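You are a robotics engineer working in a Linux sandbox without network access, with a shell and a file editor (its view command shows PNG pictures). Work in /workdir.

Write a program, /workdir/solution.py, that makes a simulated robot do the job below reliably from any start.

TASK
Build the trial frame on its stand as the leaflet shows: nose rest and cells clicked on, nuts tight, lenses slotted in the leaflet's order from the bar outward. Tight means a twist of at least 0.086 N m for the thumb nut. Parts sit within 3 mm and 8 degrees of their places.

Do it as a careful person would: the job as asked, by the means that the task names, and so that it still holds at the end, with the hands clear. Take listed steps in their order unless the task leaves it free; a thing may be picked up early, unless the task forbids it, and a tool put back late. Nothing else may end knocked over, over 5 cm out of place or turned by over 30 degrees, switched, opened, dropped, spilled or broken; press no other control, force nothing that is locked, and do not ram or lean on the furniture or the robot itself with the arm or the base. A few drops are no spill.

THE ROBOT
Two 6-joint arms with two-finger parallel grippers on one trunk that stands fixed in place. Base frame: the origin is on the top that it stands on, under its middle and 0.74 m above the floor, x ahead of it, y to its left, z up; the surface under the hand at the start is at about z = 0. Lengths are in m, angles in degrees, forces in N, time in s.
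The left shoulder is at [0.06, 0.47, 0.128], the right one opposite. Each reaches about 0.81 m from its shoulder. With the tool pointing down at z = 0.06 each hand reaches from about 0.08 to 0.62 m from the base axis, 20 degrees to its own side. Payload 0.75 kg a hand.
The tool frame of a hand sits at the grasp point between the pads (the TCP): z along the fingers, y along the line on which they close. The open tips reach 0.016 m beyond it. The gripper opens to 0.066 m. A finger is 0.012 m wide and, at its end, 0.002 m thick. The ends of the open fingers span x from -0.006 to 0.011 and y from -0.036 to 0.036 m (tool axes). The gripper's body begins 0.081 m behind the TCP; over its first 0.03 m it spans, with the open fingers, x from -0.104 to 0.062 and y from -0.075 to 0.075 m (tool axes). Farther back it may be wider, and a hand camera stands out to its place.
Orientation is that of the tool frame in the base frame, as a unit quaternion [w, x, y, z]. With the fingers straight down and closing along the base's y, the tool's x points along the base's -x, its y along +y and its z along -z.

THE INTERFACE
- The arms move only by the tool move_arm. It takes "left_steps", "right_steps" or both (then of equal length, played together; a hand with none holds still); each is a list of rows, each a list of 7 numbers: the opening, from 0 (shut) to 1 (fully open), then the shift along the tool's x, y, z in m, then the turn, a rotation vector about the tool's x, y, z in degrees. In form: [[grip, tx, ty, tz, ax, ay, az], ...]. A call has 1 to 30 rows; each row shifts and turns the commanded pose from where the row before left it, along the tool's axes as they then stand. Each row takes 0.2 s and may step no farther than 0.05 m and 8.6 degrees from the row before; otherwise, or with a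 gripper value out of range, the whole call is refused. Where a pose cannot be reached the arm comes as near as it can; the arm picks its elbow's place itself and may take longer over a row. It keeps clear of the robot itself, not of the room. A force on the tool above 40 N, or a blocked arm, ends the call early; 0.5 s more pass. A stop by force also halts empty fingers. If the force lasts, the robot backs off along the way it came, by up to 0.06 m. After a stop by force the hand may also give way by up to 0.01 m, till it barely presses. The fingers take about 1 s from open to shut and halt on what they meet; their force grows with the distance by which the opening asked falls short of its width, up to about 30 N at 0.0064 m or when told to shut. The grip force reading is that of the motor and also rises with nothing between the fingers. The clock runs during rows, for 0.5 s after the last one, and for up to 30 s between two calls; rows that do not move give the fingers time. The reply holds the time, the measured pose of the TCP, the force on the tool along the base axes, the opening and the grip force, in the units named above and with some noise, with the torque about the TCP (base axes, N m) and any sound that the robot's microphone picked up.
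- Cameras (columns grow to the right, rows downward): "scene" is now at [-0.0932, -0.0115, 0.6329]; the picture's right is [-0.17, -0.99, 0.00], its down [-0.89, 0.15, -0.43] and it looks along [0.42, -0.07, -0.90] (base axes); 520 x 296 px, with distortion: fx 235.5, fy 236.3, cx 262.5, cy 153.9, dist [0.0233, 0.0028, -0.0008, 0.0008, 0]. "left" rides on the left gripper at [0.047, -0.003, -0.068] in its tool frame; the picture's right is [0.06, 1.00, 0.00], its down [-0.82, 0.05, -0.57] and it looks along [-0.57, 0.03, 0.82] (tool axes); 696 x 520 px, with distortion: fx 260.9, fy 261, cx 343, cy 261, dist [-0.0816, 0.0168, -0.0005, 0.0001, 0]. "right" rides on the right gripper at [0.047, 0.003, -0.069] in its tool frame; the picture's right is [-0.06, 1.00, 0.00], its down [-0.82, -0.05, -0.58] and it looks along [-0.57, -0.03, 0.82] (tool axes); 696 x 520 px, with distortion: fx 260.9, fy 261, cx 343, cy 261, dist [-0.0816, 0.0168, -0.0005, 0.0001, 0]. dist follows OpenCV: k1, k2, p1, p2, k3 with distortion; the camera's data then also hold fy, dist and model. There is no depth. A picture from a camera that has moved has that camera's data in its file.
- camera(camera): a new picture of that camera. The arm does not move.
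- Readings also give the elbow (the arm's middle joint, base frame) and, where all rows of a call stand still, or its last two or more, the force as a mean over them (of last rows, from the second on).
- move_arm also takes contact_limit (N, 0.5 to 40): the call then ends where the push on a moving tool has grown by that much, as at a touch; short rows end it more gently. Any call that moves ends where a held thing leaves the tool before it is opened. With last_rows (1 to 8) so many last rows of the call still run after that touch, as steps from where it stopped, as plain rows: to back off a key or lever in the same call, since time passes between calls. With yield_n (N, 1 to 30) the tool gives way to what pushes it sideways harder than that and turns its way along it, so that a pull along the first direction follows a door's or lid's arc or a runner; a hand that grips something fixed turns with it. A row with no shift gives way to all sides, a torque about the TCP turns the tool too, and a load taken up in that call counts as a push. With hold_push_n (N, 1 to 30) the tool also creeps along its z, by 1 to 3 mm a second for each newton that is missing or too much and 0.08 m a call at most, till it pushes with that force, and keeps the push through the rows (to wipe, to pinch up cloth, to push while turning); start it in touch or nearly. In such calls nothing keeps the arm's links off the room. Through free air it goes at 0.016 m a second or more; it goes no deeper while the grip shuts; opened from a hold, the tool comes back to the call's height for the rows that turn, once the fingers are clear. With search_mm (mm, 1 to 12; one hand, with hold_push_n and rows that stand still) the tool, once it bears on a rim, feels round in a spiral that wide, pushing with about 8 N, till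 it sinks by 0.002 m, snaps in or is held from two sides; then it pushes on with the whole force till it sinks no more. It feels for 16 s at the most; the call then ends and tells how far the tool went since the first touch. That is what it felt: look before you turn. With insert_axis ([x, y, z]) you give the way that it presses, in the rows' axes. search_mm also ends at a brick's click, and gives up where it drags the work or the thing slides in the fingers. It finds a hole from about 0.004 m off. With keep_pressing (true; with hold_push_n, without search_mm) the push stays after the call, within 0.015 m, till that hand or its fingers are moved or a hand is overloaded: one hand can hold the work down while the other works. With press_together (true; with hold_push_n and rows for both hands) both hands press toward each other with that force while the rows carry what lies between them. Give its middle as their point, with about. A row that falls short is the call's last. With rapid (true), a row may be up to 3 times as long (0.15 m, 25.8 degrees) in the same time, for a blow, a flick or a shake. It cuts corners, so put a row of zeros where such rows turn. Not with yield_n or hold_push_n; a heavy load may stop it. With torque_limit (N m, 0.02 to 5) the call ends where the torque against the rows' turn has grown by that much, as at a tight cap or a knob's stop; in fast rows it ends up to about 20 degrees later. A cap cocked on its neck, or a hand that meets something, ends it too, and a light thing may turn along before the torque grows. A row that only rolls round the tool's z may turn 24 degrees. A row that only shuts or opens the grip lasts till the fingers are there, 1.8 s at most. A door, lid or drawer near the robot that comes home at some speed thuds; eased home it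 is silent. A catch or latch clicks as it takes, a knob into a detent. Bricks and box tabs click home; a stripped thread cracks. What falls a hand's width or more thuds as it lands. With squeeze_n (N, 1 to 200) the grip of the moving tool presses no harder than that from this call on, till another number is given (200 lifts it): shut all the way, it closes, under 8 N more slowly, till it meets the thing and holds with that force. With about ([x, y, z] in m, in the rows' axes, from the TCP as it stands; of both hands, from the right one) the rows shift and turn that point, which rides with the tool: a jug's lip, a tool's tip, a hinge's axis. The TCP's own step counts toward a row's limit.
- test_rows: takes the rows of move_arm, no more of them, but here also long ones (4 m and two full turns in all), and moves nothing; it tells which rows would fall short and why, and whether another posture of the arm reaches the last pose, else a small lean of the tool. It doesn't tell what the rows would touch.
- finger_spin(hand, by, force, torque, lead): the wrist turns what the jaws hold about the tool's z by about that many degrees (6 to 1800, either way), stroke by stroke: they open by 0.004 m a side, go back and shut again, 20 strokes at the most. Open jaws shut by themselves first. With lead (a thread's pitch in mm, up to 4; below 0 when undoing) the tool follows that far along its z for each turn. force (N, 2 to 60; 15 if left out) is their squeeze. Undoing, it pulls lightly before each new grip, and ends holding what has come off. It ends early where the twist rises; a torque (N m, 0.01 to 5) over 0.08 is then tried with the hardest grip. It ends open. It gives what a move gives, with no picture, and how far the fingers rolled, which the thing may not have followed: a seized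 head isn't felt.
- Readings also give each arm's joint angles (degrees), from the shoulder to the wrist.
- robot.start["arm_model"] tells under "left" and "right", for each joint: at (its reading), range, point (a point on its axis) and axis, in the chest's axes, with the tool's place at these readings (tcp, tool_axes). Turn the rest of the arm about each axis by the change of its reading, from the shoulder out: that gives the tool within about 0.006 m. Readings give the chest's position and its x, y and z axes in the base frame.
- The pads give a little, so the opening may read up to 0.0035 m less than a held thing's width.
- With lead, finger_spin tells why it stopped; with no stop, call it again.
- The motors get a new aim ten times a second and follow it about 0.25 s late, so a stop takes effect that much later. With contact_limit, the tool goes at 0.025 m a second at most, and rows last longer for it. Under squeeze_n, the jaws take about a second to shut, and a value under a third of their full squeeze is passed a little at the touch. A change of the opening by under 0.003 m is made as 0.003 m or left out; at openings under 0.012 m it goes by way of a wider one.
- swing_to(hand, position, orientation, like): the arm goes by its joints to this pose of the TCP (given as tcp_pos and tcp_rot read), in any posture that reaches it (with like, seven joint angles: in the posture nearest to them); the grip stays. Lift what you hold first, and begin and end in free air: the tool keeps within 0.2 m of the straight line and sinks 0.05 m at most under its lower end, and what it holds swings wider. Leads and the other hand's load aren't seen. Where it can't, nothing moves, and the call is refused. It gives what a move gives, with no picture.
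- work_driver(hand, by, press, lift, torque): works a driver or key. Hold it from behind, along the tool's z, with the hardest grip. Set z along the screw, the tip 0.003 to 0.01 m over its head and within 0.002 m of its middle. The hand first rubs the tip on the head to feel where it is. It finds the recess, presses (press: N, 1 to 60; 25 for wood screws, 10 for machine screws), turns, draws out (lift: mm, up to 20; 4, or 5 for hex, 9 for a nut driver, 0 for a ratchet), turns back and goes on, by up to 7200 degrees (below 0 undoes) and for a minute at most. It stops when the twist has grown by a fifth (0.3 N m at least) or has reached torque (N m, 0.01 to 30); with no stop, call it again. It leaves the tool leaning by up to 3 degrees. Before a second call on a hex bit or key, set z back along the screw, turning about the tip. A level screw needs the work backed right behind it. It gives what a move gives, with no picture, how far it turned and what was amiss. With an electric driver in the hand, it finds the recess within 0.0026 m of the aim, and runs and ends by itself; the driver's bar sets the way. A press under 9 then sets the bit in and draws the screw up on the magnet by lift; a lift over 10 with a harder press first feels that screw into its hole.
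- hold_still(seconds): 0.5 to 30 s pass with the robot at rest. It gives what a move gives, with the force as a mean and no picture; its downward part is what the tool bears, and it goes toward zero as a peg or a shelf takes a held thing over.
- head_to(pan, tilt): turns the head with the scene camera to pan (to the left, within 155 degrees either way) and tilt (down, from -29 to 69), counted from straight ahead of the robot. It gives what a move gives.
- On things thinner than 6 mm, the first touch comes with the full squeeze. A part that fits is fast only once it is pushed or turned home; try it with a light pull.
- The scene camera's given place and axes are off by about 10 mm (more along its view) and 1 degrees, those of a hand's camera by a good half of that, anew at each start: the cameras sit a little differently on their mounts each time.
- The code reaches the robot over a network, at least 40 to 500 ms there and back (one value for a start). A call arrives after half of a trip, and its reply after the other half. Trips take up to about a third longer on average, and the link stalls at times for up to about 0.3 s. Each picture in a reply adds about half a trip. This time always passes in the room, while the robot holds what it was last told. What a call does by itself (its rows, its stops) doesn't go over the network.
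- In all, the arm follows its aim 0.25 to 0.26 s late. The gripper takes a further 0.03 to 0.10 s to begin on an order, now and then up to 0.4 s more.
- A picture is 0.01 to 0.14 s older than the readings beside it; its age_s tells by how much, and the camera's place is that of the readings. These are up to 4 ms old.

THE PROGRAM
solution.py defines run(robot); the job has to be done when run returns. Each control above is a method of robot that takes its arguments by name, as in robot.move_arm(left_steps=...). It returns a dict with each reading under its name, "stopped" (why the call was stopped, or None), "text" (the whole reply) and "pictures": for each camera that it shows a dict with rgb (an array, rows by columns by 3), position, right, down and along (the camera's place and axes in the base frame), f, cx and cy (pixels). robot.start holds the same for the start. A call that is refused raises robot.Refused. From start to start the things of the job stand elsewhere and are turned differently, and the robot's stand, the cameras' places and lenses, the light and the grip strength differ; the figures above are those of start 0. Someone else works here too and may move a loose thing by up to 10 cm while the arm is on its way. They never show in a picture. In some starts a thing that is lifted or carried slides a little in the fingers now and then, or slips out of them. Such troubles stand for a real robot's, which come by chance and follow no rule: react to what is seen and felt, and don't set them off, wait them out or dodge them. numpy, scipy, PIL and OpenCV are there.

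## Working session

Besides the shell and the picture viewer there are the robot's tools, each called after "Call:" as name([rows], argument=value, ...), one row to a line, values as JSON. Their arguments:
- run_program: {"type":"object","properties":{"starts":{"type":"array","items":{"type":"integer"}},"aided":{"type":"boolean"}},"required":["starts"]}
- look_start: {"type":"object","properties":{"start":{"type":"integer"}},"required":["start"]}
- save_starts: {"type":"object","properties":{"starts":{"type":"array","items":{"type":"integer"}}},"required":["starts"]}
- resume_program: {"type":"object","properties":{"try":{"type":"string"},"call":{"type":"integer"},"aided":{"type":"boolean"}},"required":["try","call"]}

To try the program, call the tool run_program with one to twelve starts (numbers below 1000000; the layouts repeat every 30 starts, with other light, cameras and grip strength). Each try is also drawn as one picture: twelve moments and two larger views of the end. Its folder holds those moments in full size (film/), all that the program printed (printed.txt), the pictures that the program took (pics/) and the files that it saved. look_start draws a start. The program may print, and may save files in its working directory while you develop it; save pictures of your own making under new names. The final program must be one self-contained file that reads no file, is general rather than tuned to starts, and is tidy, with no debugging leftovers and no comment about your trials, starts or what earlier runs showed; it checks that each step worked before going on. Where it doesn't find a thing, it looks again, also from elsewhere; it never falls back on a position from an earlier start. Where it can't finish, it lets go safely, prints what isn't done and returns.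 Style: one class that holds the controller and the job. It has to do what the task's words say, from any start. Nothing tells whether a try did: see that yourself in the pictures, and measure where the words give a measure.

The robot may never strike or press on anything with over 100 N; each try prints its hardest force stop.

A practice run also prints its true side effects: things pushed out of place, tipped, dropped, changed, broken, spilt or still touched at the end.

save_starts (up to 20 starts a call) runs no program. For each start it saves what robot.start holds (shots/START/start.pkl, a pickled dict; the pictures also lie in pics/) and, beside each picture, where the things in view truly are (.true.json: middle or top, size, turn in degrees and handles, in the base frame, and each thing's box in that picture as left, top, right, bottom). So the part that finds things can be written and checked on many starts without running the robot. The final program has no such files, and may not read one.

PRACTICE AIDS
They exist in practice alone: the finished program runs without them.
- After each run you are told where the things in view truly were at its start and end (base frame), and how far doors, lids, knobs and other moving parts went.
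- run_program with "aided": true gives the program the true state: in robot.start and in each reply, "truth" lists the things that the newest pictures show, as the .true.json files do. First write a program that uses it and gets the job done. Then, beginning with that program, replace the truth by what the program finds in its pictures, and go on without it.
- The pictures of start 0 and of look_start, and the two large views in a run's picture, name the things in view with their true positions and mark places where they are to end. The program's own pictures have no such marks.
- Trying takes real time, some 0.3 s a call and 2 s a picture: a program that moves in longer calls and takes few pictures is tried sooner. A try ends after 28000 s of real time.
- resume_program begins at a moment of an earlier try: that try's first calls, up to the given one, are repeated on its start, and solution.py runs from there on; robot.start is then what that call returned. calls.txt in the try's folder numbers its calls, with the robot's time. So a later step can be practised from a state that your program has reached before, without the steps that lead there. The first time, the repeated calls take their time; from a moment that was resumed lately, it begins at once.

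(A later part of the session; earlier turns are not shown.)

Call:
run_program(starts=[0,1,2,3,4,6,9,12,19,20,21,24], aided=true)

```text
start 0: the program ran to its end; ended at 24 s after 18 calls; force stops 0; side effects: none; picture: runs/017_start0/film.png
truly, at the start (base frame, m): trial frame stand middle [0.295, 0.013, 0.041], turned 15.0 degrees; bridge bar middle [0.382, -0.227, 0.032], turned -91.0 degrees; side arm middle [0.325, 0.34, 0.033], turned -88.0 degrees; side arm middle [0.326, 0.302, 0.033], turned -88.0 degrees; minus sphere lens middle [0.312, -0.224, 0.038], turned -91.0 degrees; plus sphere lens middle [0.253, -0.16, 0.038], turned -91.0 degrees; minus cylinder lens middle [0.25, -0.284, 0.038], turned -91.0 degrees; plus cylinder lens middle [0.313, -0.162, 0.038], turned -91.0 degrees; filter lens middle [0.252, -0.222, 0.038], turned -91.0 degrees; prism lens middle [0.31, -0.286, 0.038], turned -91.0 degrees; nose rest middle [0.23, 0.168, 0.012], turned 170.0 degrees; lens cell middle [0.397, 0.207, 0.042], turned -88.0 degrees; thumb nut middle [0.24, 0.238, 0.014], turned -47.0 degrees; lens cell middle [0.304, 0.175, 0.028], turned -19.0 degrees; thumb nut middle [0.386, 0.257, 0.014], turned -19.0 degrees; trial lens board middle [0.32, -0.226, 0.012], turned -91.0 degrees
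truly, at the end (base frame, m): trial frame stand middle [0.295, 0.013, 0.041], turned 15.0 degrees; bridge bar middle [0.382, -0.227, 0.032], turned -91.0 degrees; side arm middle [0.325, 0.34, 0.033], turned -88.0 degrees; side arm middle [0.326, 0.302, 0.033], turned -88.0 degrees; minus sphere lens middle [0.312, -0.224, 0.038], turned -91.0 degrees; plus sphere lens middle [0.253, -0.16, 0.038], turned -91.0 degrees; minus cylinder lens middle [0.25, -0.284, 0.038], turned -91.0 degrees; plus cylinder lens middle [0.313, -0.162, 0.038], turned -91.0 degrees; filter lens middle [0.252, -0.222, 0.038], turned -91.0 degrees; prism lens middle [0.31, -0.286, 0.038], turned -91.0 degrees; nose rest middle [0.23, 0.168, 0.012], turned 170.0 degrees; lens cell middle [0.397, 0.207, 0.042], turned -88.0 degrees; thumb nut middle [0.24, 0.238, 0.014], turned -47.0 degrees; lens cell middle [0.304, 0.175, 0.028], turned -19.0 degrees; thumb nut middle [0.386, 0.257, 0.014], turned -19.0 degrees; trial lens board middle [0.32, -0.226, 0.012], turned -91.0 degrees
 find stand [ 8. 26.] unseen
 find parts board [55. 72.] loose
 find lens board [55. 72.] loose
right t 5.2 True
 find stand [56. 65.] loose
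 fit parts board 0.62 409 [15.1 18.   2.9  0.1  0.5 -2.3]
 fit lens board 0.68 631 [-0.2  0.4  1.5  0.3 -0.2 -0. ]
left t 9.1 True
 fit lens board 0.69 189 [-0.7  3.8  1.  -0.1 -0.2  0.4]
left t 12.5 True
 fit stand 0.67 475 [-1.  -2.4  1.  -0.2  0.5 -0.1]
 fit parts board 0.58 342 [-0.4  0.3  1.3  0.1  0.2 -0.1]
left t 15.3 True
 fit stand 0.75 564 [-0.4  0.2 -0.2 -0.1 -0.   0.1]
 fit parts board 0.69 480 [-0.2 -0.5  0.3 -0.   0.   0.1]
left t 17.4 True
 fit stand 0.67 479 [-2.1 -1.   0.1 -0.1  0.4 -0.2]
 fit parts board 0.7 462 [-0.2  0.1  1.1  0.2  0.1  0. ]
 fit lens board 0.62 354 [-0.3 -0.2  0.9  0.  -0.1 -0.1]
left t 21.3 True
 fit stand 0.74 630 [-0.9 -2.2 -0.9  0.1  0.2 -0.3]
 fit lens board 0.69 1097 [ 0.1 -0.1  0.7  0.1 -0.1 -0.1]
right t 23.7 True
END 23.7

start 1: the program ran to its end; ended at 26 s after 18 calls; force stops 0; side effects: none; picture: runs/017_start1/film.png
truly, at the start (base frame, m): trial frame stand middle [0.244, -0.026, 0.041], turned -12.0 degrees; bridge bar middle [0.367, -0.31, 0.032], turned -109.0 degrees; side arm middle [0.321, 0.283, 0.033], turned -90.0 degrees; side arm middle [0.321, 0.245, 0.033], turned -90.0 degrees; minus sphere lens middle [0.301, -0.286, 0.038], turned -109.0 degrees; plus sphere lens middle [0.264, -0.208, 0.038], turned -109.0 degrees; minus cylinder lens middle [0.225, -0.326, 0.038], turned -109.0 degrees; plus cylinder lens middle [0.321, -0.227, 0.038], turned -109.0 degrees; filter lens middle [0.244, -0.267, 0.038], turned -109.0 degrees; prism lens middle [0.282, -0.345, 0.038], turned -109.0 degrees; nose rest middle [0.398, 0.201, 0.016], turned 69.0 degrees; lens cell middle [0.427, 0.125, 0.018], turned 141.0 degrees; thumb nut middle [0.21, 0.174, 0.007], turned 89.0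 degrees; lens cell middle [0.323, 0.148, 0.042], turned -90.0 degrees; thumb nut middle [0.252, 0.115, 0.014], turned 147.0 degrees; frame parts board middle [0.322, 0.203, 0.035], turned -90.0 degrees
truly, at the end (base frame, m): trial frame stand middle [0.244, -0.026, 0.041], turned -12.0 degrees; bridge bar middle [0.367, -0.31, 0.032], turned -109.0 degrees; side arm middle [0.321, 0.283, 0.033], turned -90.0 degrees; side arm middle [0.321, 0.245, 0.033], turned -90.0 degrees; minus sphere lens middle [0.301, -0.286, 0.038], turned -109.0 degrees; plus sphere lens middle [0.264, -0.208, 0.038], turned -109.0 degrees; minus cylinder lens middle [0.225, -0.326, 0.038], turned -109.0 degrees; plus cylinder lens middle [0.321, -0.227, 0.038], turned -109.0 degrees; filter lens middle [0.244, -0.267, 0.038], turned -109.0 degrees; prism lens middle [0.282, -0.345, 0.038], turned -109.0 degrees; nose rest middle [0.398, 0.201, 0.016], turned 69.0 degrees; lens cell middle [0.427, 0.125, 0.018], turned 141.0 degrees; thumb nut middle [0.21, 0.174, 0.007], turned 89.0 degrees; lens cell middle [0.323, 0.148, 0.042], turned -90.0 degrees; thumb nut middle [0.252, 0.115, 0.014], turned 147.0 degrees; trial lens board middle [0.308, -0.29, 0.012], turned -109.0 degrees
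 find stand [ 6. 32.] unseen
 find parts board [63. 69.] loose
 find lens board [53. 70.] loose
right t 5.8 True
 find stand [65. 78.] loose
 fit parts board 0.76 386 [  3.9 -20.6  -0.2   0.3  -0.    7. ]
 fit lens board 0.75 300 [ 0.   1.9  1.2  0.1 -0.1  0.2]
left t 10.3 True
 fit lens board 0.59 235 [ 2.7 -1.9  3.  -0.1 -0.5 -0.2]
left t 14.0 True
 fit stand 0.84 354 [ 0.5  2.5 -0.7 -0.2  0.1  0. ]
 fit parts board 0.59 339 [ 0.6  0.   0.1  0.  -0.1 -0. ]
left t 16.7 True
 fit stand 0.79 600 [-0.5  0.2 -0.3  0.   0.2  0.1]
 fit parts board 0.67 518 [-0.1 -0.   0.6 -0.   0.1 -0. ]
left t 19.0 True
 fit stand 0.71 267 [-0.6  0.1 -1.2  0.3 -0.  -0.1]
 fit parts board 0.75 444 [-0.2 -0.1  0.6  0.  -0.   0.1]
 fit lens board 0.58 377 [ 0.6 -0.   1.4  0.1 -0.2 -0. ]
left t 23.0 True
 fit stand 0.74 356 [ 0.1  1.1 -1.2  0.1  0.   0. ]
 fit lens board 0.68 1028 [ 0.4 -0.6  1.1 -0.1 -0.3 -0.1]
right t 25.8 True
END 25.8

start 2: the program ran to its end; ended at 27 s after 18 calls; force stops 0; side effects: none; picture: runs/017_start2/film.png
truly, at the start (base frame, m): trial frame stand middle [0.344, 0.017, 0.041], turned 77.0 degrees; bridge bar middle [0.379, -0.24, 0.032], turned -96.0 degrees; side arm middle [0.3, 0.327, 0.033], turned -86.0 degrees; side arm middle [0.303, 0.289, 0.033], turned -86.0 degrees; minus sphere lens middle [0.31, -0.231, 0.038], turned -96.0 degrees; plus sphere lens middle [0.256, -0.163, 0.038], turned -96.0 degrees; minus cylinder lens middle [0.244, -0.287, 0.038], turned -96.0 degrees; plus cylinder lens middle [0.316, -0.169, 0.038], turned -96.0 degrees; filter lens middle [0.25, -0.225, 0.038], turned -96.0 degrees; prism lens middle [0.303, -0.293, 0.038], turned -96.0 degrees; nose rest middle [0.225, 0.214, 0.016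], turned -176.0 degrees; lens cell middle [0.379, 0.198, 0.042], turned -86.0 degrees; thumb nut middle [0.374, 0.248, 0.014], turned 131.0 degrees; lens cell middle [0.313, 0.193, 0.042], turned -86.0 degrees; thumb nut middle [0.317, 0.254, 0.014], turned 43.0 degrees; trial lens board middle [0.317, -0.234, 0.012], turned -96.0 degrees
truly, at the end (base frame, m): trial frame stand middle [0.344, 0.017, 0.041], turned 77.0 degrees; bridge bar middle [0.379, -0.24, 0.032], turned -96.0 degrees; side arm middle [0.3, 0.327, 0.033], turned -86.0 degrees; side arm middle [0.303, 0.289, 0.033], turned -86.0 degrees; minus sphere lens middle [0.31, -0.231, 0.038], turned -96.0 degrees; plus sphere lens middle [0.256, -0.163, 0.038], turned -96.0 degrees; minus cylinder lens middle [0.244, -0.287, 0.038], turned -96.0 degrees; plus cylinder lens middle [0.316, -0.169, 0.038], turned -96.0 degrees; filter lens middle [0.25, -0.225, 0.038], turned -96.0 degrees; prism lens middle [0.303, -0.293, 0.038], turned -96.0 degrees; nose rest middle [0.225, 0.214, 0.016], turned -176.0 degrees; lens cell middle [0.379, 0.198, 0.042], turned -86.0 degrees; thumb nut middle [0.374, 0.248, 0.014], turned 131.0 degrees; lens cell middle [0.313, 0.193, 0.042], turned -86.0 degrees; thumb nut middle [0.317, 0.254, 0.014], turned 43.0 degrees; trial lens board middle [0.317, -0.234, 0.012], turned -96.0 degrees
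 find stand [59. 74.] loose
 find parts board [51. 65.] loose
 find lens board [54. 71.] loose
right t 5.7 True
 fit stand 0.18 464 [ -4.8 -44.6 -32.3   0.9  -0.5  -0.9]
 fit parts board 0.24 413 [-20.9   7.8  -0.4  -2.3   0.5  -1.8]
 fit lens board 0.4 676 [-39.1  34.5 -13.2   3.8   4.1   1.5]
left t 10.1 True
 fit stand 0.09 146 [  0.2 -16.6   5.4  -1.3   0.5   1.3]
 fit lens board 0.49 300 [-24.7  22.3  11.4   4.3   2.6   0. ]
left t 13.9 True
 fit stand 0.16 745 [15.1 -6.2 -2.4 -1.7 -1.5  1.1]
 fit parts board 0.29 337 [-1.6 -1.1 -0.7 -0.2 -1.   0.2]
left t 17.0 True
 fit stand 0.03 276 [-5.5  0.7  4.2 -0.1  1.1  0.4]
 fit parts board 0.26 456 [-10.1   5.  -19.4   0.7  -0.6   0.9]
left t 19.5 True
 fit stand 0.06 477 [-3.7  2.4  5.6  0.6  0.  -0.7]
 fit parts board 0.24 417 [-12.2   5.8  -2.8  -0.5   0.7   0.5]
 fit lens board 0.37 334 [-25.9  26.1 -26.    0.1   2.4   2.4]
left t 23.9 True
 fit stand 0.78 694 [-3.5 -2.2 -4.6 -0.1  0.9 -0.7]
 fit lens board 0.68 1122 [ 0.6 -0.8  0.9  0.  -0.2 -0.3]
right t 26.8 True
END 26.8

start 3: the program ran to its end; ended at 21 s after 18 calls; force stops 0; side effects: none; picture: runs/017_start3/film.png
truly, at the start (base frame, m): trial frame stand middle [0.345, 0.017, 0.041], turned 74.0 degrees; bridge bar middle [0.394, -0.225, 0.032], turned -96.0 degrees; side arm middle [0.321, 0.333, 0.033], turned -90.0 degrees; side arm middle [0.321, 0.295, 0.033], turned -90.0 degrees; minus sphere lens middle [0.325, -0.216, 0.038], turned -96.0 degrees; plus sphere lens middle [0.271, -0.148, 0.038], turned -96.0 degrees; minus cylinder lens middle [0.258, -0.271, 0.038], turned -96.0 degrees; plus cylinder lens middle [0.331, -0.154, 0.038], turned -96.0 degrees; filter lens middle [0.265, -0.21, 0.038],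 turned -96.0 degrees; prism lens middle [0.318, -0.277, 0.038], turned -96.0 degrees; nose rest middle [0.193, 0.207, 0.009], turned -168.0 degrees; lens cell middle [0.38, 0.158, 0.02], turned -88.0 degrees; thumb nut middle [0.247, 0.251, 0.014], turned -90.0 degrees; lens cell middle [0.3, 0.198, 0.028], turned -170.0 degrees; thumb nut middle [0.344, 0.264, 0.014], turned -164.0 degrees; trial lens board middle [0.332, -0.219, 0.012], turned -96.0 degrees
truly, at the end (base frame, m): trial frame stand middle [0.345, 0.017, 0.041], turned 74.0 degrees; bridge bar middle [0.394, -0.225, 0.032], turned -96.0 degrees; side arm middle [0.321, 0.333, 0.033], turned -90.0 degrees; side arm middle [0.321, 0.295, 0.033], turned -90.0 degrees; minus sphere lens middle [0.325, -0.216, 0.038], turned -96.0 degrees; plus sphere lens middle [0.271, -0.148, 0.038], turned -96.0 degrees; minus cylinder lens middle [0.258, -0.271, 0.038], turned -96.0 degrees; plus cylinder lens middle [0.331, -0.154, 0.038], turned -96.0 degrees; filter lens middle [0.265, -0.21, 0.038], turned -96.0 degrees; prism lens middle [0.318, -0.277, 0.038], turned -96.0 degrees; nose rest middle [0.193, 0.207, 0.009], turned -168.0 degrees; lens cell middle [0.38, 0.158, 0.02], turned -88.0 degrees; thumb nut middle [0.247, 0.251, 0.014], turned -90.0 degrees; lens cell middle [0.3, 0.198, 0.028], turned -170.0 degrees; thumb nut middle [0.344, 0.264, 0.014], turned -164.0 degrees; trial lens board middle [0.332, -0.219, 0.012], turned -96.0 degrees
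 find stand [57. 72.] loose
 find parts board [65. 68.] loose
 find lens board [51. 68.] loose
right t 4.9 True
 fit stand 0.63 526 [ -6.1 -11.8   3.8  -0.3   3.1   0.3]
 fit parts board 0.62 391 [-0.4 -0.3  3.7 -0.1  0.5  0.1]
 fit lens board 0.69 557 [ 0.  -0.7  2.2  0.2 -0.3 -0. ]
left t 8.4 True
 fit stand 0.62 172 [-7.7  2.6  1.   0.3  1.1 -0.4]
 fit lens board 0.61 237 [-0.  -0.6  1.   0.1 -0.1 -0.1]
left t 11.1 True
 fit stand 0.73 553 [ 0.  -1.1  1.2 -0.2  0.4  0.3]
 fit parts board 0.58 371 [ 0.3  0.4  0.2  0.1 -0.   0. ]
left t 13.6 True
 fit stand 0.7 535 [ 0.5 -0.   0.2  0.   0.   0.1]
 fit parts board 0.63 519 [-0.3  0.   1.  -0.   0.1  0. ]
 fit lens board 0.78 101 [-0.1  0.3  0.1  0.  -0.   0. ]
left t 15.4 True
 fit stand 0.65 490 [-1.7  0.9 -0.4  0.   0.2 -0. ]
 fit parts board 0.65 493 [-0.3 -0.3  1.2 -0.   0.1  0.1]
 fit lens board 0.61 346 [ 0.   0.1  1.   0.  -0.1 -0. ]
left t 19.0 True
 fit stand 0.74 693 [ 2.  -3.  -0.5  0.   0.2 -0.4]
 fit lens board 0.66 1106 [-0.4 -0.2  0.4 -0.1 -0.1 -0.1]
right t 21.3 True
END 21.3

start 4: the program ran to its end; ended at 23 s after 18 calls; force stops 0; side effects: none; picture: runs/017_start4/film.png
truly, at the start (base frame, m): trial frame stand middle [0.237, 0.022, 0.041], turned -158.0 degrees; bridge bar middle [0.378, -0.246, 0.032], turned -99.0 degrees; side arm middle [0.321, 0.333, 0.033], turned -90.0 degrees; side arm middle [0.321, 0.295, 0.033], turned -90.0 degrees; minus sphere lens middle [0.309, -0.233, 0.038], turned -99.0 degrees; plus sphere lens middle [0.26, -0.162, 0.038], turned -99.0 degrees; minus cylinder lens middle [0.24, -0.284, 0.038], turned -99.0 degrees; plus cylinder lens middle [0.32, -0.171, 0.038], turned -99.0 degrees; filter lens middle [0.25, -0.223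, 0.038], turned -99.0 degrees; prism lens middle [0.299, -0.294, 0.038], turned -99.0 degrees; nose rest middle [0.334, 0.17, 0.016], turned -41.0 degrees; lens cell middle [0.392, 0.234, 0.028], turned 113.0 degrees; thumb nut middle [0.253, 0.231, 0.014], turned 8.0 degrees; lens cell middle [0.327, 0.242, 0.028], turned -93.0 degrees; thumb nut middle [0.223, 0.288, 0.014], turned 118.0 degrees; frame parts board middle [0.322, 0.253, 0.035], turned -90.0 degrees
truly, at the end (base frame, m): trial frame stand middle [0.237, 0.022, 0.041], turned -158.0 degrees; bridge bar middle [0.378, -0.246, 0.032], turned -99.0 degrees; side arm middle [0.321, 0.333, 0.033], turned -90.0 degrees; side arm middle [0.321, 0.295, 0.033], turned -90.0 degrees; minus sphere lens middle [0.309, -0.233, 0.038], turned -99.0 degrees; plus sphere lens middle [0.26, -0.162, 0.038], turned -99.0 degrees; minus cylinder lens middle [0.24, -0.284, 0.038], turned -99.0 degrees; plus cylinder lens middle [0.32, -0.171, 0.038], turned -99.0 degrees; filter lens middle [0.25, -0.223, 0.038], turned -99.0 degrees; prism lens middle [0.299, -0.294, 0.038], turned -99.0 degrees; nose rest middle [0.334, 0.17, 0.016], turned -41.0 degrees; lens cell middle [0.392, 0.234, 0.028], turned 113.0 degrees; thumb nut middle [0.253, 0.231, 0.014], turned 8.0 degrees; lens cell middle [0.327, 0.242, 0.028], turned -93.0 degrees; thumb nut middle [0.223, 0.288, 0.014], turned 118.0 degrees; trial lens board middle [0.317, -0.236, 0.012], turned -99.0 degrees
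 find stand [44. 51.] loose
 find parts board [53. 59.] loose
 find lens board [44. 63.] loose
right t 5.2 True
 fit stand 0.76 509 [-11.8  -5.6  -6.   -0.2   2.1   2.2]
 fit parts board 0.67 400 [-0.8 -1.2  1.5  0.1  0.2  0.6]
 fit lens board 0.66 620 [-0.  -0.2  1.5  0.2 -0.2 -0. ]
left t 8.9 True
 fit lens board 0.71 196 [ 2.8  0.   3.2 -0.1 -0.5  0.1]
left t 11.8 True
 fit stand 0.77 410 [-1.  -0.7 -1.6  0.1 -0.1 -0.1]
 fit parts board 0.62 375 [-0.1  0.1  0.2  0.  -0.1  0.1]
left t 14.5 True
 fit stand 0.79 555 [ 0.4 -0.3 -0.1 -0.1 -0.2 -0.1]
 fit parts board 0.68 524 [-0.3  0.   0.6 -0.   0.   0. ]
left t 16.5 True
 fit stand 0.79 349 [ 1.   0.2  0.2  0.1 -0.1 -0.1]
 fit parts board 0.72 490 [ 0.2 -0.1  0.2 -0.   0.1  0.1]
 fit lens board 0.69 357 [-0.  -0.1  0.5  0.  -0.1  0. ]
left t 20.3 True
 fit stand 0.68 284 [-4.1  1.  -0.5 -0.1 -0.  -0.4]
 fit lens board 0.62 1085 [-0.6  0.3  0.4 -0.2 -0.1  0.1]
right t 22.6 True
END 22.6

start 6: the program ran to its end; ended at 22 s after 18 calls; force stops 0; side effects: none; picture: runs/017_start6/film.png
truly, at the start (base frame, m): trial frame stand middle [0.241, -0.077, 0.041], turned 155.0 degrees; bridge bar middle [0.379, -0.347, 0.032], turned -107.0 degrees; side arm middle [0.313, 0.24, 0.033], turned 80.0 degrees; side arm middle [0.327, 0.197, 0.033], turned -94.0 degrees; minus sphere lens middle [0.313, -0.325, 0.038], turned -107.0 degrees; plus sphere lens middle [0.273, -0.248, 0.038], turned -107.0 degrees; minus cylinder lens middle [0.238, -0.367, 0.038], turned -107.0 degrees; plus cylinder lens middle [0.331, -0.266, 0.038], turned -107.0 degrees; filter lens middle [0.255, -0.308, 0.038], turned -107.0 degrees; prism lens middle [0.295, -0.384, 0.038], turned -107.0 degrees;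 nose rest middle [0.396, 0.029, 0.012], turned -73.0 degrees; lens cell middle [0.405, 0.14, 0.028], turned 6.0 degrees; thumb nut middle [0.344, 0.158, 0.014], turned -77.0 degrees; lens cell middle [0.323, 0.1, 0.042], turned -94.0 degrees; thumb nut middle [0.4, 0.079, 0.014], turned 32.0 degrees; frame parts board middle [0.326, 0.155, 0.035], turned -94.0 degrees
truly, at the end (base frame, m): trial frame stand middle [0.241, -0.077, 0.041], turned 155.0 degrees; bridge bar middle [0.379, -0.347, 0.032], turned -107.0 degrees; side arm middle [0.313, 0.24, 0.033], turned 80.0 degrees; side arm middle [0.327, 0.197, 0.033], turned -94.0 degrees; minus sphere lens middle [0.313, -0.325, 0.038], turned -107.0 degrees; plus sphere lens middle [0.273, -0.248, 0.038], turned -107.0 degrees; minus cylinder lens middle [0.238, -0.367, 0.038], turned -107.0 degrees; plus cylinder lens middle [0.331, -0.266, 0.038], turned -107.0 degrees; filter lens middle [0.255, -0.308, 0.038], turned -107.0 degrees; prism lens middle [0.295, -0.384, 0.038], turned -107.0 degrees; nose rest middle [0.396, 0.029, 0.012], turned -73.0 degrees; lens cell middle [0.405, 0.14, 0.028], turned 6.0 degrees; thumb nut middle [0.344, 0.158, 0.014], turned -77.0 degrees; lens cell middle [0.323, 0.1, 0.042], turned -94.0 degrees; thumb nut middle [0.4, 0.079, 0.014], turned 32.0 degrees; trial lens board middle [0.32, -0.329, 0.012], turned -107.0 degrees
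 find stand [40. 56.] loose
 find parts board [48. 52.] loose
 find lens board [42. 63.] loose
right t 4.6 True
 fit stand 0.27 496 [-14.  -12.9 -12.3  -0.6  -1.   -0.7]
 fit parts board 0.31 397 [-2.8 11.2 -2.7  0.8 -3.6  0.3]
 fit lens board 0.69 386 [-10.5  38.5  -7.8   2.    1.3   0.2]
left t 8.4 True
 fit lens board 0.65 297 [15.2 -3.3 17.1 -0.1 -1.9 -0.4]
left t 11.0 True
 fit stand 0.76 323 [-1.8  1.2 -0.1  0.5  0.  -0.3]
 fit parts board 0.6 340 [-0.1  0.9  1.9  0.   0.3 -0.1]
left t 13.6 True
 fit stand 0.76 630 [ 0.2  0.2 -0.8  0.1  0.1 -0. ]
 fit parts board 0.64 484 [-0.3 -0.3  0.6  0.   0.1  0. ]
left t 15.4 True
 fit stand 0.68 248 [ 0.3  1.   0.7  0.2 -0.  -0. ]
 fit parts board 0.69 478 [ 0.1  0.3  0.3 -0.   0.   0. ]
 fit lens board 0.6 352 [ 0.   1.1  0.8  0.  -0.1  0.1]
left t 19.1 True
 fit stand 0.67 427 [ 1.1  2.5 -0.7  0.1  0.1 -0.1]
 fit lens board 0.63 1077 [-0.2 -0.3  0.6 -0.  -0.1  0. ]
right t 21.4 True
END 21.4

start 9: the program ran to its end; ended at 27 s after 18 calls; force stops 0; side effects: none; picture: runs/017_start9/film.png
truly, at the start (base frame, m): trial frame stand middle [0.229, -0.033, 0.041], turned -174.0 degrees; bridge bar middle [0.384, -0.294, 0.032], turned -100.0 degrees; side arm middle [0.321, 0.283, 0.033], turned -90.0 degrees; side arm middle [0.321, 0.245, 0.033], turned -90.0 degrees; minus sphere lens middle [0.315, -0.28, 0.038], turned -100.0 degrees; plus sphere lens middle [0.267, -0.209, 0.038], turned -100.0 degrees; minus cylinder lens middle [0.245, -0.331, 0.038], turned -100.0 degrees; plus cylinder lens middle [0.326, -0.219, 0.038], turned -100.0 degrees; filter lens middle [0.256, -0.27, 0.038], turned -100.0 degrees; prism lens middle [0.304, -0.341, 0.038], turned -100.0 degrees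; nose rest middle [0.234, 0.113, 0.014], turned -102.0 degrees; lens cell middle [0.388, 0.197, 0.028], turned 19.0 degrees; thumb nut middle [0.259, 0.177, 0.014], turned 78.0 degrees; lens cell middle [0.421, 0.119, 0.019], turned 159.0 degrees; thumb nut middle [0.349, 0.113, 0.014], turned -62.0 degrees; trial lens board middle [0.323, -0.283, 0.012], turned -100.0 degrees
truly, at the end (base frame, m): trial frame stand middle [0.229, -0.033, 0.041], turned -174.0 degrees; bridge bar middle [0.384, -0.294, 0.032], turned -100.0 degrees; side arm middle [0.321, 0.283, 0.033], turned -90.0 degrees; side arm middle [0.321, 0.245, 0.033], turned -90.0 degrees; minus sphere lens middle [0.315, -0.28, 0.038], turned -100.0 degrees; plus sphere lens middle [0.267, -0.209, 0.038], turned -100.0 degrees; minus cylinder lens middle [0.245, -0.331, 0.038], turned -100.0 degrees; plus cylinder lens middle [0.326, -0.219, 0.038], turned -100.0 degrees; filter lens middle [0.256, -0.27, 0.038], turned -100.0 degrees; prism lens middle [0.304, -0.341, 0.038], turned -100.0 degrees; nose rest middle [0.234, 0.113, 0.014], turned -102.0 degrees; lens cell middle [0.388, 0.197, 0.028], turned 19.0 degrees; thumb nut middle [0.259, 0.177, 0.014], turned 78.0 degrees; lens cell middle [0.421, 0.119, 0.019], turned 159.0 degrees; thumb nut middle [0.349, 0.113, 0.014], turned -62.0 degrees; trial lens board middle [0.323, -0.283, 0.012], turned -100.0 degrees
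 find stand [52. 64.] loose
 find parts board [62. 58.] loose
 find lens board [47. 68.] loose
right t 6.4 True
 fit stand 0.74 351 [20.  13.7  6.5  0.8 -0.9  4. ]
 fit parts board 0.7 417 [ 0.1 -0.9 -0.9  0.1 -0.3  0. ]
 fit lens board 0.68 287 [-0.8  0.1  0.   0.2  0.   0.1]
left t 10.9 True
 fit lens board 0.59 250 [-11.6   8.4  -8.8   0.2   1.3   0.7]
left t 14.3 True
 fit stand 0.62 332 [-0.6 -0.3 -1.6  0.  -0.3 -0.2]
 fit parts board 0.59 347 [-0.6 -0.  -0.6  0.1 -0.1 -0.1]
left t 17.1 True
 fit stand 0.79 464 [ 0.5  0.9 -0.6 -0.2  0.  -0.1]
 fit parts board 0.61 522 [-0.4 -0.5  0.1  0.  -0.  -0. ]
left t 19.4 True
 fit stand 0.63 292 [ 2.  -0.2 -0.7 -0.1 -0.2 -0.2]
 fit parts board 0.71 458 [ 0.1  0.1  0.1  0.1 -0.   0. ]
 fit lens board 0.62 355 [-0.2  0.2  0.5  0.1 -0.1  0.1]
left t 23.4 True
 fit stand 0.77 298 [-1.6  1.   1.7 -0.3  0.   0. ]
 fit lens board 0.67 1070 [-0.5 -0.1 -0.4 -0.1 -0.  -0. ]
right t 26.3 True
END 26.3

start 12: the program ran to its end; ended at 29 s after 18 calls; force stops 0; side effects: none; picture: runs/017_start12/film.png
truly, at the start (base frame, m): trial frame stand middle [0.309, 0.013, 0.041], turned -10.0 degrees; bridge bar middle [0.384, -0.207, 0.032], turned -90.0 degrees; side arm middle [0.478, 0.326, 0.012], turned -91.0 degrees; side arm middle [0.32, 0.297, 0.033], turned -93.0 degrees; minus sphere lens middle [0.314, -0.205, 0.038], turned -90.0 degrees; plus sphere lens middle [0.254, -0.143, 0.038], turned -90.0 degrees; minus cylinder lens middle [0.254, -0.267, 0.038], turned -90.0 degrees; plus cylinder lens middle [0.314, -0.143, 0.038], turned -90.0 degrees; filter lens middle [0.254, -0.205, 0.038], turned -90.0 degrees; prism lens middle [0.314, -0.267, 0.038], turned -90.0 degrees; nose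 rest middle [0.397, 0.253, 0.016], turned -104.0 degrees; lens cell middle [0.383, 0.197, 0.042], turned -93.0 degrees; thumb nut middle [0.221, 0.253, 0.014], turned -152.0 degrees; lens cell middle [0.294, 0.183, 0.028], turned -20.0 degrees; thumb nut middle [0.356, 0.141, 0.007], turned 1.0 degrees; trial lens board middle [0.322, -0.207, 0.012], turned -90.0 degrees
truly, at the end (base frame, m): trial frame stand middle [0.309, 0.013, 0.041], turned -10.0 degrees; bridge bar middle [0.384, -0.207, 0.032], turned -90.0 degrees; side arm middle [0.478, 0.326, 0.012], turned -91.0 degrees; side arm middle [0.32, 0.297, 0.033], turned -93.0 degrees; minus sphere lens middle [0.314, -0.205, 0.038], turned -90.0 degrees; plus sphere lens middle [0.254, -0.143, 0.038], turned -90.0 degrees; minus cylinder lens middle [0.254, -0.267, 0.038], turned -90.0 degrees; plus cylinder lens middle [0.314, -0.143, 0.038], turned -90.0 degrees; filter lens middle [0.254, -0.205, 0.038], turned -90.0 degrees; prism lens middle [0.314, -0.267, 0.038], turned -90.0 degrees; nose rest middle [0.397, 0.253, 0.016], turned -104.0 degrees; lens cell middle [0.383, 0.197, 0.042], turned -93.0 degrees; thumb nut middle [0.221, 0.253, 0.014], turned -152.0 degrees; lens cell middle [0.294, 0.183, 0.028], turned -20.0 degrees; thumb nut middle [0.356, 0.141, 0.007], turned 1.0 degrees; trial lens board middle [0.322, -0.207, 0.012], turned -90.0 degrees
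 find stand [56. 73.] loose
 find parts board [58. 65.] loose
 find lens board [51. 69.] loose
right t 5.7 True
 fit stand 0.72 564 [-17.6  36.3 -10.7   1.4   2.8   2.6]
 fit parts board 0.75 415 [-0.9  0.4  1.3 -0.2  0.2 -0.1]
 fit lens board 0.67 734 [ 0.1 -1.1  1.6  0.2 -0.2 -0.1]
left t 11.0 True
 fit stand 0.72 177 [2.1 1.5 0.2 0.  0.1 0.4]
 fit lens board 0.65 224 [ 0.1  0.2  0.2 -0.  -0.1  0. ]
left t 15.1 True
 fit stand 0.79 448 [ 0.3  0.2 -0.3 -0.1  0.1 -0. ]
 fit parts board 0.76 348 [-0.2 -0.   0.5  0.   0.   0. ]
left t 18.4 True
 fit stand 0.82 569 [-0.4 -0.1 -0.3 -0.1 -0.   0. ]
 fit parts board 0.73 528 [-0.2 -0.2  0.3 -0.   0.   0.1]
left t 21.0 True
 fit stand 0.72 474 [-2.1 -0.5 -0.2  0.   0.3 -0. ]
 fit parts board 0.7 458 [-0.  -0.1  0.5 -0.   0.   0.1]
 fit lens board 0.67 367 [ 0.1 -0.2  1.2 -0.  -0.2 -0.1]
left t 25.5 True
 fit stand 0.8 545 [ 3.2  3.   0.3  0.2  0.  -0.3]
 fit parts board 0.7 115 [-0.   0.4  0.   0.   0.  -0.1]
 fit lens board 0.69 1147 [ 0.1  0.2  0.8  0.1 -0.1  0.1]
right t 28.6 True
END 28.6

start 19: the program ran to its end; ended at 28 s after 18 calls; force stops 0; side effects: none; picture: runs/017_start19/film.png
truly, at the start (base frame, m): trial frame stand middle [0.335, 0.025, 0.041], turned 5.0 degrees; bridge bar middle [0.392, -0.22, 0.032], turned -91.0 degrees; side arm middle [0.322, 0.338, 0.034], turned -95.0 degrees; side arm middle [0.306, 0.301, 0.033], turned -91.0 degrees; minus sphere lens middle [0.322, -0.216, 0.038], turned -91.0 degrees; plus sphere lens middle [0.263, -0.153, 0.038], turned -91.0 degrees; minus cylinder lens middle [0.26, -0.277, 0.038], turned -91.0 degrees; plus cylinder lens middle [0.323, -0.154, 0.038], turned -91.0 degrees; filter lens middle [0.262, -0.215,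 0.038], turned -91.0 degrees; prism lens middle [0.32, -0.278, 0.038], turned -91.0 degrees; nose rest middle [0.313, 0.261, 0.016], turned 93.0 degrees; lens cell middle [0.396, 0.204, 0.028], turned 76.0 degrees; thumb nut middle [0.248, 0.149, 0.007], turned -1.0 degrees; lens cell middle [0.305, 0.204, 0.042], turned -91.0 degrees; thumb nut middle [0.308, 0.137, 0.006], turned -179.0 degrees; frame parts board middle [0.306, 0.259, 0.035], turned -91.0 degrees
truly, at the end (base frame, m): trial frame stand middle [0.335, 0.025, 0.041], turned 5.0 degrees; bridge bar middle [0.392, -0.22, 0.032], turned -91.0 degrees; side arm middle [0.322, 0.338, 0.034], turned -95.0 degrees; side arm middle [0.306, 0.301, 0.033], turned -91.0 degrees; minus sphere lens middle [0.322, -0.216, 0.038], turned -91.0 degrees; plus sphere lens middle [0.263, -0.153, 0.038], turned -91.0 degrees; minus cylinder lens middle [0.26, -0.277, 0.038], turned -91.0 degrees; plus cylinder lens middle [0.323, -0.154, 0.038], turned -91.0 degrees; filter lens middle [0.262, -0.215, 0.038], turned -91.0 degrees; prism lens middle [0.32, -0.278, 0.038], turned -91.0 degrees; nose rest middle [0.313, 0.261, 0.016], turned 93.0 degrees; lens cell middle [0.396, 0.204, 0.028], turned 76.0 degrees; thumb nut middle [0.248, 0.149, 0.007], turned -1.0 degrees; lens cell middle [0.305, 0.204, 0.042], turned -91.0 degrees; thumb nut middle [0.308, 0.137, 0.006], turned -179.0 degrees; trial lens board middle [0.33, -0.218, 0.012], turned -91.0 degrees
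 find stand [59. 75.] loose
 find parts board [49. 67.] loose
 find lens board [51. 68.] loose
right t 5.8 True
 fit stand 0.61 532 [ -8.3 -17.8   8.1  -3.3   0.6  -0.1]
 fit parts board 0.64 416 [ 0.2 -0.3  1.5 -0.   0.2  0. ]
 fit lens board 0.72 415 [-0.3 -0.5  1.   0.1 -0.1 -0.1]
left t 10.6 True
 fit stand 0.64 146 [ 0.  -0.  -0.1 -0.   0.  -0. ]
 fit lens board 0.68 195 [-0.3  0.2  0.5 -0.1 -0.1 -0. ]
left t 14.5 True
 fit stand 0.7 456 [ 0.9  1.1 -0.1 -0.2  0.1  0. ]
 fit parts board 0.57 377 [-0.   0.   0.5  0.1  0.1 -0. ]
left t 17.6 True
 fit stand 0.76 336 [ 0.2 -0.5  0.2 -0.1 -0.  -0.1]
 fit parts board 0.62 564 [-0.3 -0.3  0.7 -0.   0.   0.1]
left t 20.0 True
 fit stand 0.61 487 [ 0.3  0.1 -1.4  0.2  0.   0.1]
 fit parts board 0.71 442 [-0.4  0.3  1.1  0.1  0.1 -0. ]
 fit lens board 0.63 363 [-0.2 -0.3  1.1 -0.  -0.1 -0.1]
left t 24.3 True
 fit stand 0.81 299 [ 2.3 -0.6 -0.2  0.2  0.2 -0.3]
 fit lens board 0.69 1075 [-0.   0.5  0.7 -0.1 -0.1  0.1]
right t 27.1 True
END 27.1

start 20: the program ran to its end; ended at 25 s after 18 calls; force stops 0; side effects: none; picture: runs/017_start20/film.png
truly, at the start (base frame, m): trial frame stand middle [0.337, 0.006, 0.041], turned -92.0 degrees; bridge bar middle [0.38, -0.238, 0.032], turned -99.0 degrees; side arm middle [0.321, 0.333, 0.033], turned -90.0 degrees; side arm middle [0.23, 0.269, 0.01], turned 91.0 degrees; minus sphere lens middle [0.311, -0.225, 0.038], turned -99.0 degrees; plus sphere lens middle [0.261, -0.155, 0.038], turned -99.0 degrees; minus cylinder lens middle [0.242, -0.277, 0.038], turned -99.0 degrees; plus cylinder lens middle [0.32, -0.164, 0.038], turned -99.0 degrees; filter lens middle [0.251, -0.216, 0.038], turned -99.0 degrees; prism lens middle [0.301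, -0.286, 0.038], turned -99.0 degrees; nose rest middle [0.305, 0.132, 0.008], turned 15.0 degrees; lens cell middle [0.37, 0.203, 0.028], turned 149.0 degrees; thumb nut middle [0.252, 0.143, 0.007], turned 8.0 degrees; lens cell middle [0.411, 0.284, 0.02], turned -152.0 degrees; thumb nut middle [0.224, 0.302, 0.014], turned 153.0 degrees; frame parts board middle [0.322, 0.253, 0.035], turned -90.0 degrees
truly, at the end (base frame, m): trial frame stand middle [0.337, 0.006, 0.041], turned -92.0 degrees; bridge bar middle [0.38, -0.238, 0.032], turned -99.0 degrees; side arm middle [0.321, 0.333, 0.033], turned -90.0 degrees; side arm middle [0.23, 0.269, 0.01], turned 91.0 degrees; minus sphere lens middle [0.311, -0.225, 0.038], turned -99.0 degrees; plus sphere lens middle [0.261, -0.155, 0.038], turned -99.0 degrees; minus cylinder lens middle [0.242, -0.277, 0.038], turned -99.0 degrees; plus cylinder lens middle [0.32, -0.164, 0.038], turned -99.0 degrees; filter lens middle [0.251, -0.216, 0.038], turned -99.0 degrees; prism lens middle [0.301, -0.286, 0.038], turned -99.0 degrees; nose rest middle [0.305, 0.132, 0.008], turned 15.0 degrees; lens cell middle [0.37, 0.203, 0.028], turned 149.0 degrees; thumb nut middle [0.252, 0.143, 0.007], turned 8.0 degrees; lens cell middle [0.411, 0.284, 0.02], turned -152.0 degrees; thumb nut middle [0.224, 0.302, 0.014], turned 153.0 degrees; trial lens board middle [0.318, -0.228, 0.012], turned -99.0 degrees
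 find stand [57. 73.] loose
 find parts board [70. 72.] loose
 find lens board [50. 69.] loose
right t 5.6 True
 fit stand 0.66 499 [-11.8  23.7 -10.7   1.8   1.8   2.5]
 fit parts board 0.62 419 [-2.  -1.8  5.8  0.   0.9  0.3]
 fit lens board 0.61 711 [-0.5 -0.4  3.3  0.2 -0.5 -0. ]
left t 9.9 True
 fit stand 0.69 176 [ 7.9 -2.3  2.9 -0.3 -1.2 -0.1]
 fit lens board 0.62 225 [-0.3 -0.1  1.1 -0.  -0.2 -0. ]
left t 13.0 True
 fit stand 0.74 591 [ 0.2 -0.1 -0.4 -0.1 -0.2  0. ]
 fit parts board 0.63 344 [-0.4  0.7  1.2  0.2  0.1 -0. ]
left t 15.9 True
 fit stand 0.71 550 [ 0.1 -0.3 -0.9  0.1 -0.1 -0. ]
 fit parts board 0.63 510 [-0.4 -0.4  0.8 -0.   0.1  0. ]
left t 18.0 True
 fit stand 0.63 433 [ 1.3 -1.4  0.2 -0.2 -0.3 -0. ]
 fit parts board 0.7 479 [-0.2  0.1  0.6  0.   0.  -0. ]
 fit lens board 0.62 349 [-0.1  0.3  1.   0.  -0.1  0. ]
left t 22.0 True
 fit stand 0.7 650 [-1.9 -0.4  0.1  0.3  0.2  0.2]
 fit lens board 0.67 1097 [ 0.3 -0.9  1.2 -0.1 -0.2 -0. ]
right t 24.4 True
END 24.4

start 21: the program ran to its end; ended at 27 s after 18 calls; force stops 0; side effects: none; picture: runs/017_start21/film.png
truly, at the start (base frame, m): trial frame stand middle [0.286, -0.041, 0.041], turned -94.0 degrees; bridge bar middle [0.408, -0.256, 0.032], turned -91.0 degrees; side arm middle [0.172, 0.286, 0.01], turned 0.0 degrees; side arm middle [0.306, 0.234, 0.033], turned -89.0 degrees; minus sphere lens middle [0.338, -0.252, 0.038], turned -91.0 degrees; plus sphere lens middle [0.279, -0.189, 0.038], turned -91.0 degrees; minus cylinder lens middle [0.276, -0.313, 0.038], turned -91.0 degrees; plus cylinder lens middle [0.339, -0.19, 0.038], turned -91.0 degrees; filter lens middle [0.278, -0.251, 0.038], turned -91.0 degrees; prism lens middle [0.336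, -0.314, 0.038], turned -91.0 degrees; nose rest middle [0.323, 0.199, 0.016], turned 35.0 degrees; lens cell middle [0.376, 0.139, 0.042], turned -89.0 degrees; thumb nut middle [0.245, 0.151, 0.014], turned -155.0 degrees; lens cell middle [0.31, 0.137, 0.042], turned -89.0 degrees; thumb nut middle [0.273, 0.19, 0.014], turned -89.0 degrees; trial lens board middle [0.346, -0.254, 0.012], turned -91.0 degrees
truly, at the end (base frame, m): trial frame stand middle [0.286, -0.041, 0.041], turned -94.0 degrees; bridge bar middle [0.408, -0.256, 0.032], turned -91.0 degrees; side arm middle [0.172, 0.286, 0.01], turned 0.0 degrees; side arm middle [0.306, 0.234, 0.033], turned -89.0 degrees; minus sphere lens middle [0.338, -0.252, 0.038], turned -91.0 degrees; plus sphere lens middle [0.279, -0.189, 0.038], turned -91.0 degrees; minus cylinder lens middle [0.276, -0.313, 0.038], turned -91.0 degrees; plus cylinder lens middle [0.339, -0.19, 0.038], turned -91.0 degrees; filter lens middle [0.278, -0.251, 0.038], turned -91.0 degrees; prism lens middle [0.336, -0.314, 0.038], turned -91.0 degrees; nose rest middle [0.323, 0.199, 0.016], turned 35.0 degrees; lens cell middle [0.376, 0.139, 0.042], turned -89.0 degrees; thumb nut middle [0.245, 0.151, 0.014], turned -155.0 degrees; lens cell middle [0.31, 0.137, 0.042], turned -89.0 degrees; thumb nut middle [0.273, 0.19, 0.014], turned -89.0 degrees; trial lens board middle [0.346, -0.254, 0.012], turned -91.0 degrees
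 find stand [51. 67.] loose
 find parts board [51. 65.] loose
 find lens board [48. 67.] loose
right t 5.7 True
 fit stand 0.76 583 [-2.4 10.1 -8.6  0.9  0.7 -1.1]
 fit parts board 0.75 413 [-1.  -0.1  2.4  0.1  0.5  0.1]
 fit lens board 0.69 483 [ 0.4 -0.3  1.4  0.1 -0.2  0.1]
left t 10.8 True
 fit lens board 0.64 348 [ 5.1 -2.5  5.8 -0.4 -0.9 -0. ]
left t 14.5 True
 fit stand 0.85 329 [ 0.5  1.7  0.8 -0.2 -0.3  0.1]
 fit parts board 0.73 361 [-0.8  0.3  1.4  0.1  0.1  0. ]
 fit lens board 0.87 110 [ 0.1  0.5  0.1 -0.  -0.   0. ]
left t 17.5 True
 fit stand 0.82 549 [ 0.  -0.2 -0.5  0.1 -0.1 -0. ]
 fit parts board 0.72 557 [-0.4 -0.3  0.5 -0.   0.   0.1]
 fit lens board 0.78 135 [ 0.1  0.1  0.3  0.  -0.   0. ]
left t 19.9 True
 fit stand 0.74 487 [ 1.2 -1.9  0.2 -0.4 -0.2 -0.1]
 fit parts board 0.73 482 [-0.5 -0.1  0.8  0.   0.1  0.1]
 fit lens board 0.65 340 [-0.2 -1.   0.9 -0.  -0.1 -0.2]
left t 24.0 True
 fit stand 0.73 457 [ 0.2  0.1 -0.6 -0.  -0.  -0.1]
 fit lens board 0.68 1170 [-0.1 -0.   0.8  0.1 -0.1  0. ]
right t 26.8 True
END 26.8

start 24: the program ran to its end; ended at 21 s after 18 calls; force stops 0; side effects: none; picture: runs/017_start24/film.png
truly, at the start (base frame, m): trial frame stand middle [0.313, 0.022, 0.041], turned -29.0 degrees; bridge bar middle [0.384, -0.207, 0.032], turned -90.0 degrees; side arm middle [0.32, 0.344, 0.033], turned -93.0 degrees; side arm middle [0.405, 0.292, 0.01], turned -87.0 degrees; minus sphere lens middle [0.314, -0.205, 0.038], turned -90.0 degrees; plus sphere lens middle [0.254, -0.143, 0.038], turned -90.0 degrees; minus cylinder lens middle [0.254, -0.267, 0.038], turned -90.0 degrees; plus cylinder lens middle [0.314, -0.143, 0.038], turned -90.0 degrees; filter lens middle [0.254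, -0.205, 0.038], turned -90.0 degrees; prism lens middle [0.314, -0.267, 0.038], turned -90.0 degrees; nose rest middle [0.248, 0.201, 0.04], turned -93.0 degrees; lens cell middle [0.382, 0.206, 0.042], turned -93.0 degrees; thumb nut middle [0.239, 0.303, 0.014], turned -169.0 degrees; lens cell middle [0.316, 0.209, 0.042], turned -93.0 degrees; thumb nut middle [0.283, 0.264, 0.014], turned -93.0 degrees; trial lens board middle [0.322, -0.207, 0.012], turned -90.0 degrees
truly, at the end (base frame, m): trial frame stand middle [0.313, 0.022, 0.041], turned -29.0 degrees; bridge bar middle [0.384, -0.207, 0.032], turned -90.0 degrees; side arm middle [0.32, 0.344, 0.033], turned -93.0 degrees; side arm middle [0.405, 0.292, 0.01], turned -87.0 degrees; minus sphere lens middle [0.314, -0.205, 0.038], turned -90.0 degrees; plus sphere lens middle [0.254, -0.143, 0.038], turned -90.0 degrees; minus cylinder lens middle [0.254, -0.267, 0.038], turned -90.0 degrees; plus cylinder lens middle [0.314, -0.143, 0.038], turned -90.0 degrees; filter lens middle [0.254, -0.205, 0.038], turned -90.0 degrees; prism lens middle [0.314, -0.267, 0.038], turned -90.0 degrees; nose rest middle [0.248, 0.201, 0.04], turned -93.0 degrees; lens cell middle [0.382, 0.206, 0.042], turned -93.0 degrees; thumb nut middle [0.239, 0.303, 0.014], turned -169.0 degrees; lens cell middle [0.316, 0.209, 0.042], turned -93.0 degrees; thumb nut middle [0.283, 0.264, 0.014], turned -93.0 degrees; trial lens board middle [0.322, -0.207, 0.012], turned -90.0 degrees
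 find stand [53. 70.] loose
 find parts board [47. 62.] loose
 find lens board [50. 68.] loose
right t 5.3 True
 fit stand 0.66 562 [-18.9  -2.6  -2.8  -1.9   2.   -3.6]
 fit parts board 0.6 396 [-0.9 -0.7  2.6  0.1  0.4 -0.3]
 fit lens board 0.6 623 [-0.3 -1.1  2.  -0.1 -0.3  0. ]
left t 8.7 True
 fit stand 0.63 224 [ 1.4  1.4 -0.1 -0.2  0.1  0.4]
 fit lens board 0.57 306 [-0.4  0.3  0.6 -0.1 -0.1 -0. ]
left t 11.3 True
 fit stand 0.68 510 [ 1.   0.2  1.5 -0.4  0.1 -0. ]
 fit parts board 0.53 398 [ 0.2  0.8  1.1 -0.   0.1 -0.1]
left t 13.7 True
 fit stand 0.61 658 [-0.1 -0.3  0.3 -0.2 -0.   0. ]
 fit parts board 0.61 478 [-0.  -0.2  0.6  0.   0.1  0.1]
left t 15.5 True
 fit stand 0.61 484 [-2.  -1.7 -0.9 -0.2  0.3  0.1]
 fit parts board 0.63 527 [-0.3  0.2  1.1 -0.1  0.1  0. ]
 fit lens board 0.62 351 [-0.  -1.1  1.7 -0.1 -0.2 -0.1]
left t 19.1 True
 fit stand 0.75 406 [ 0.7  1.  -0.2 -0.1  0.1 -0. ]
 fit lens board 0.66 1065 [ 0.1  0.5  0.3  0.1 -0.1  0. ]
right t 21.2 True
END 21.2
```

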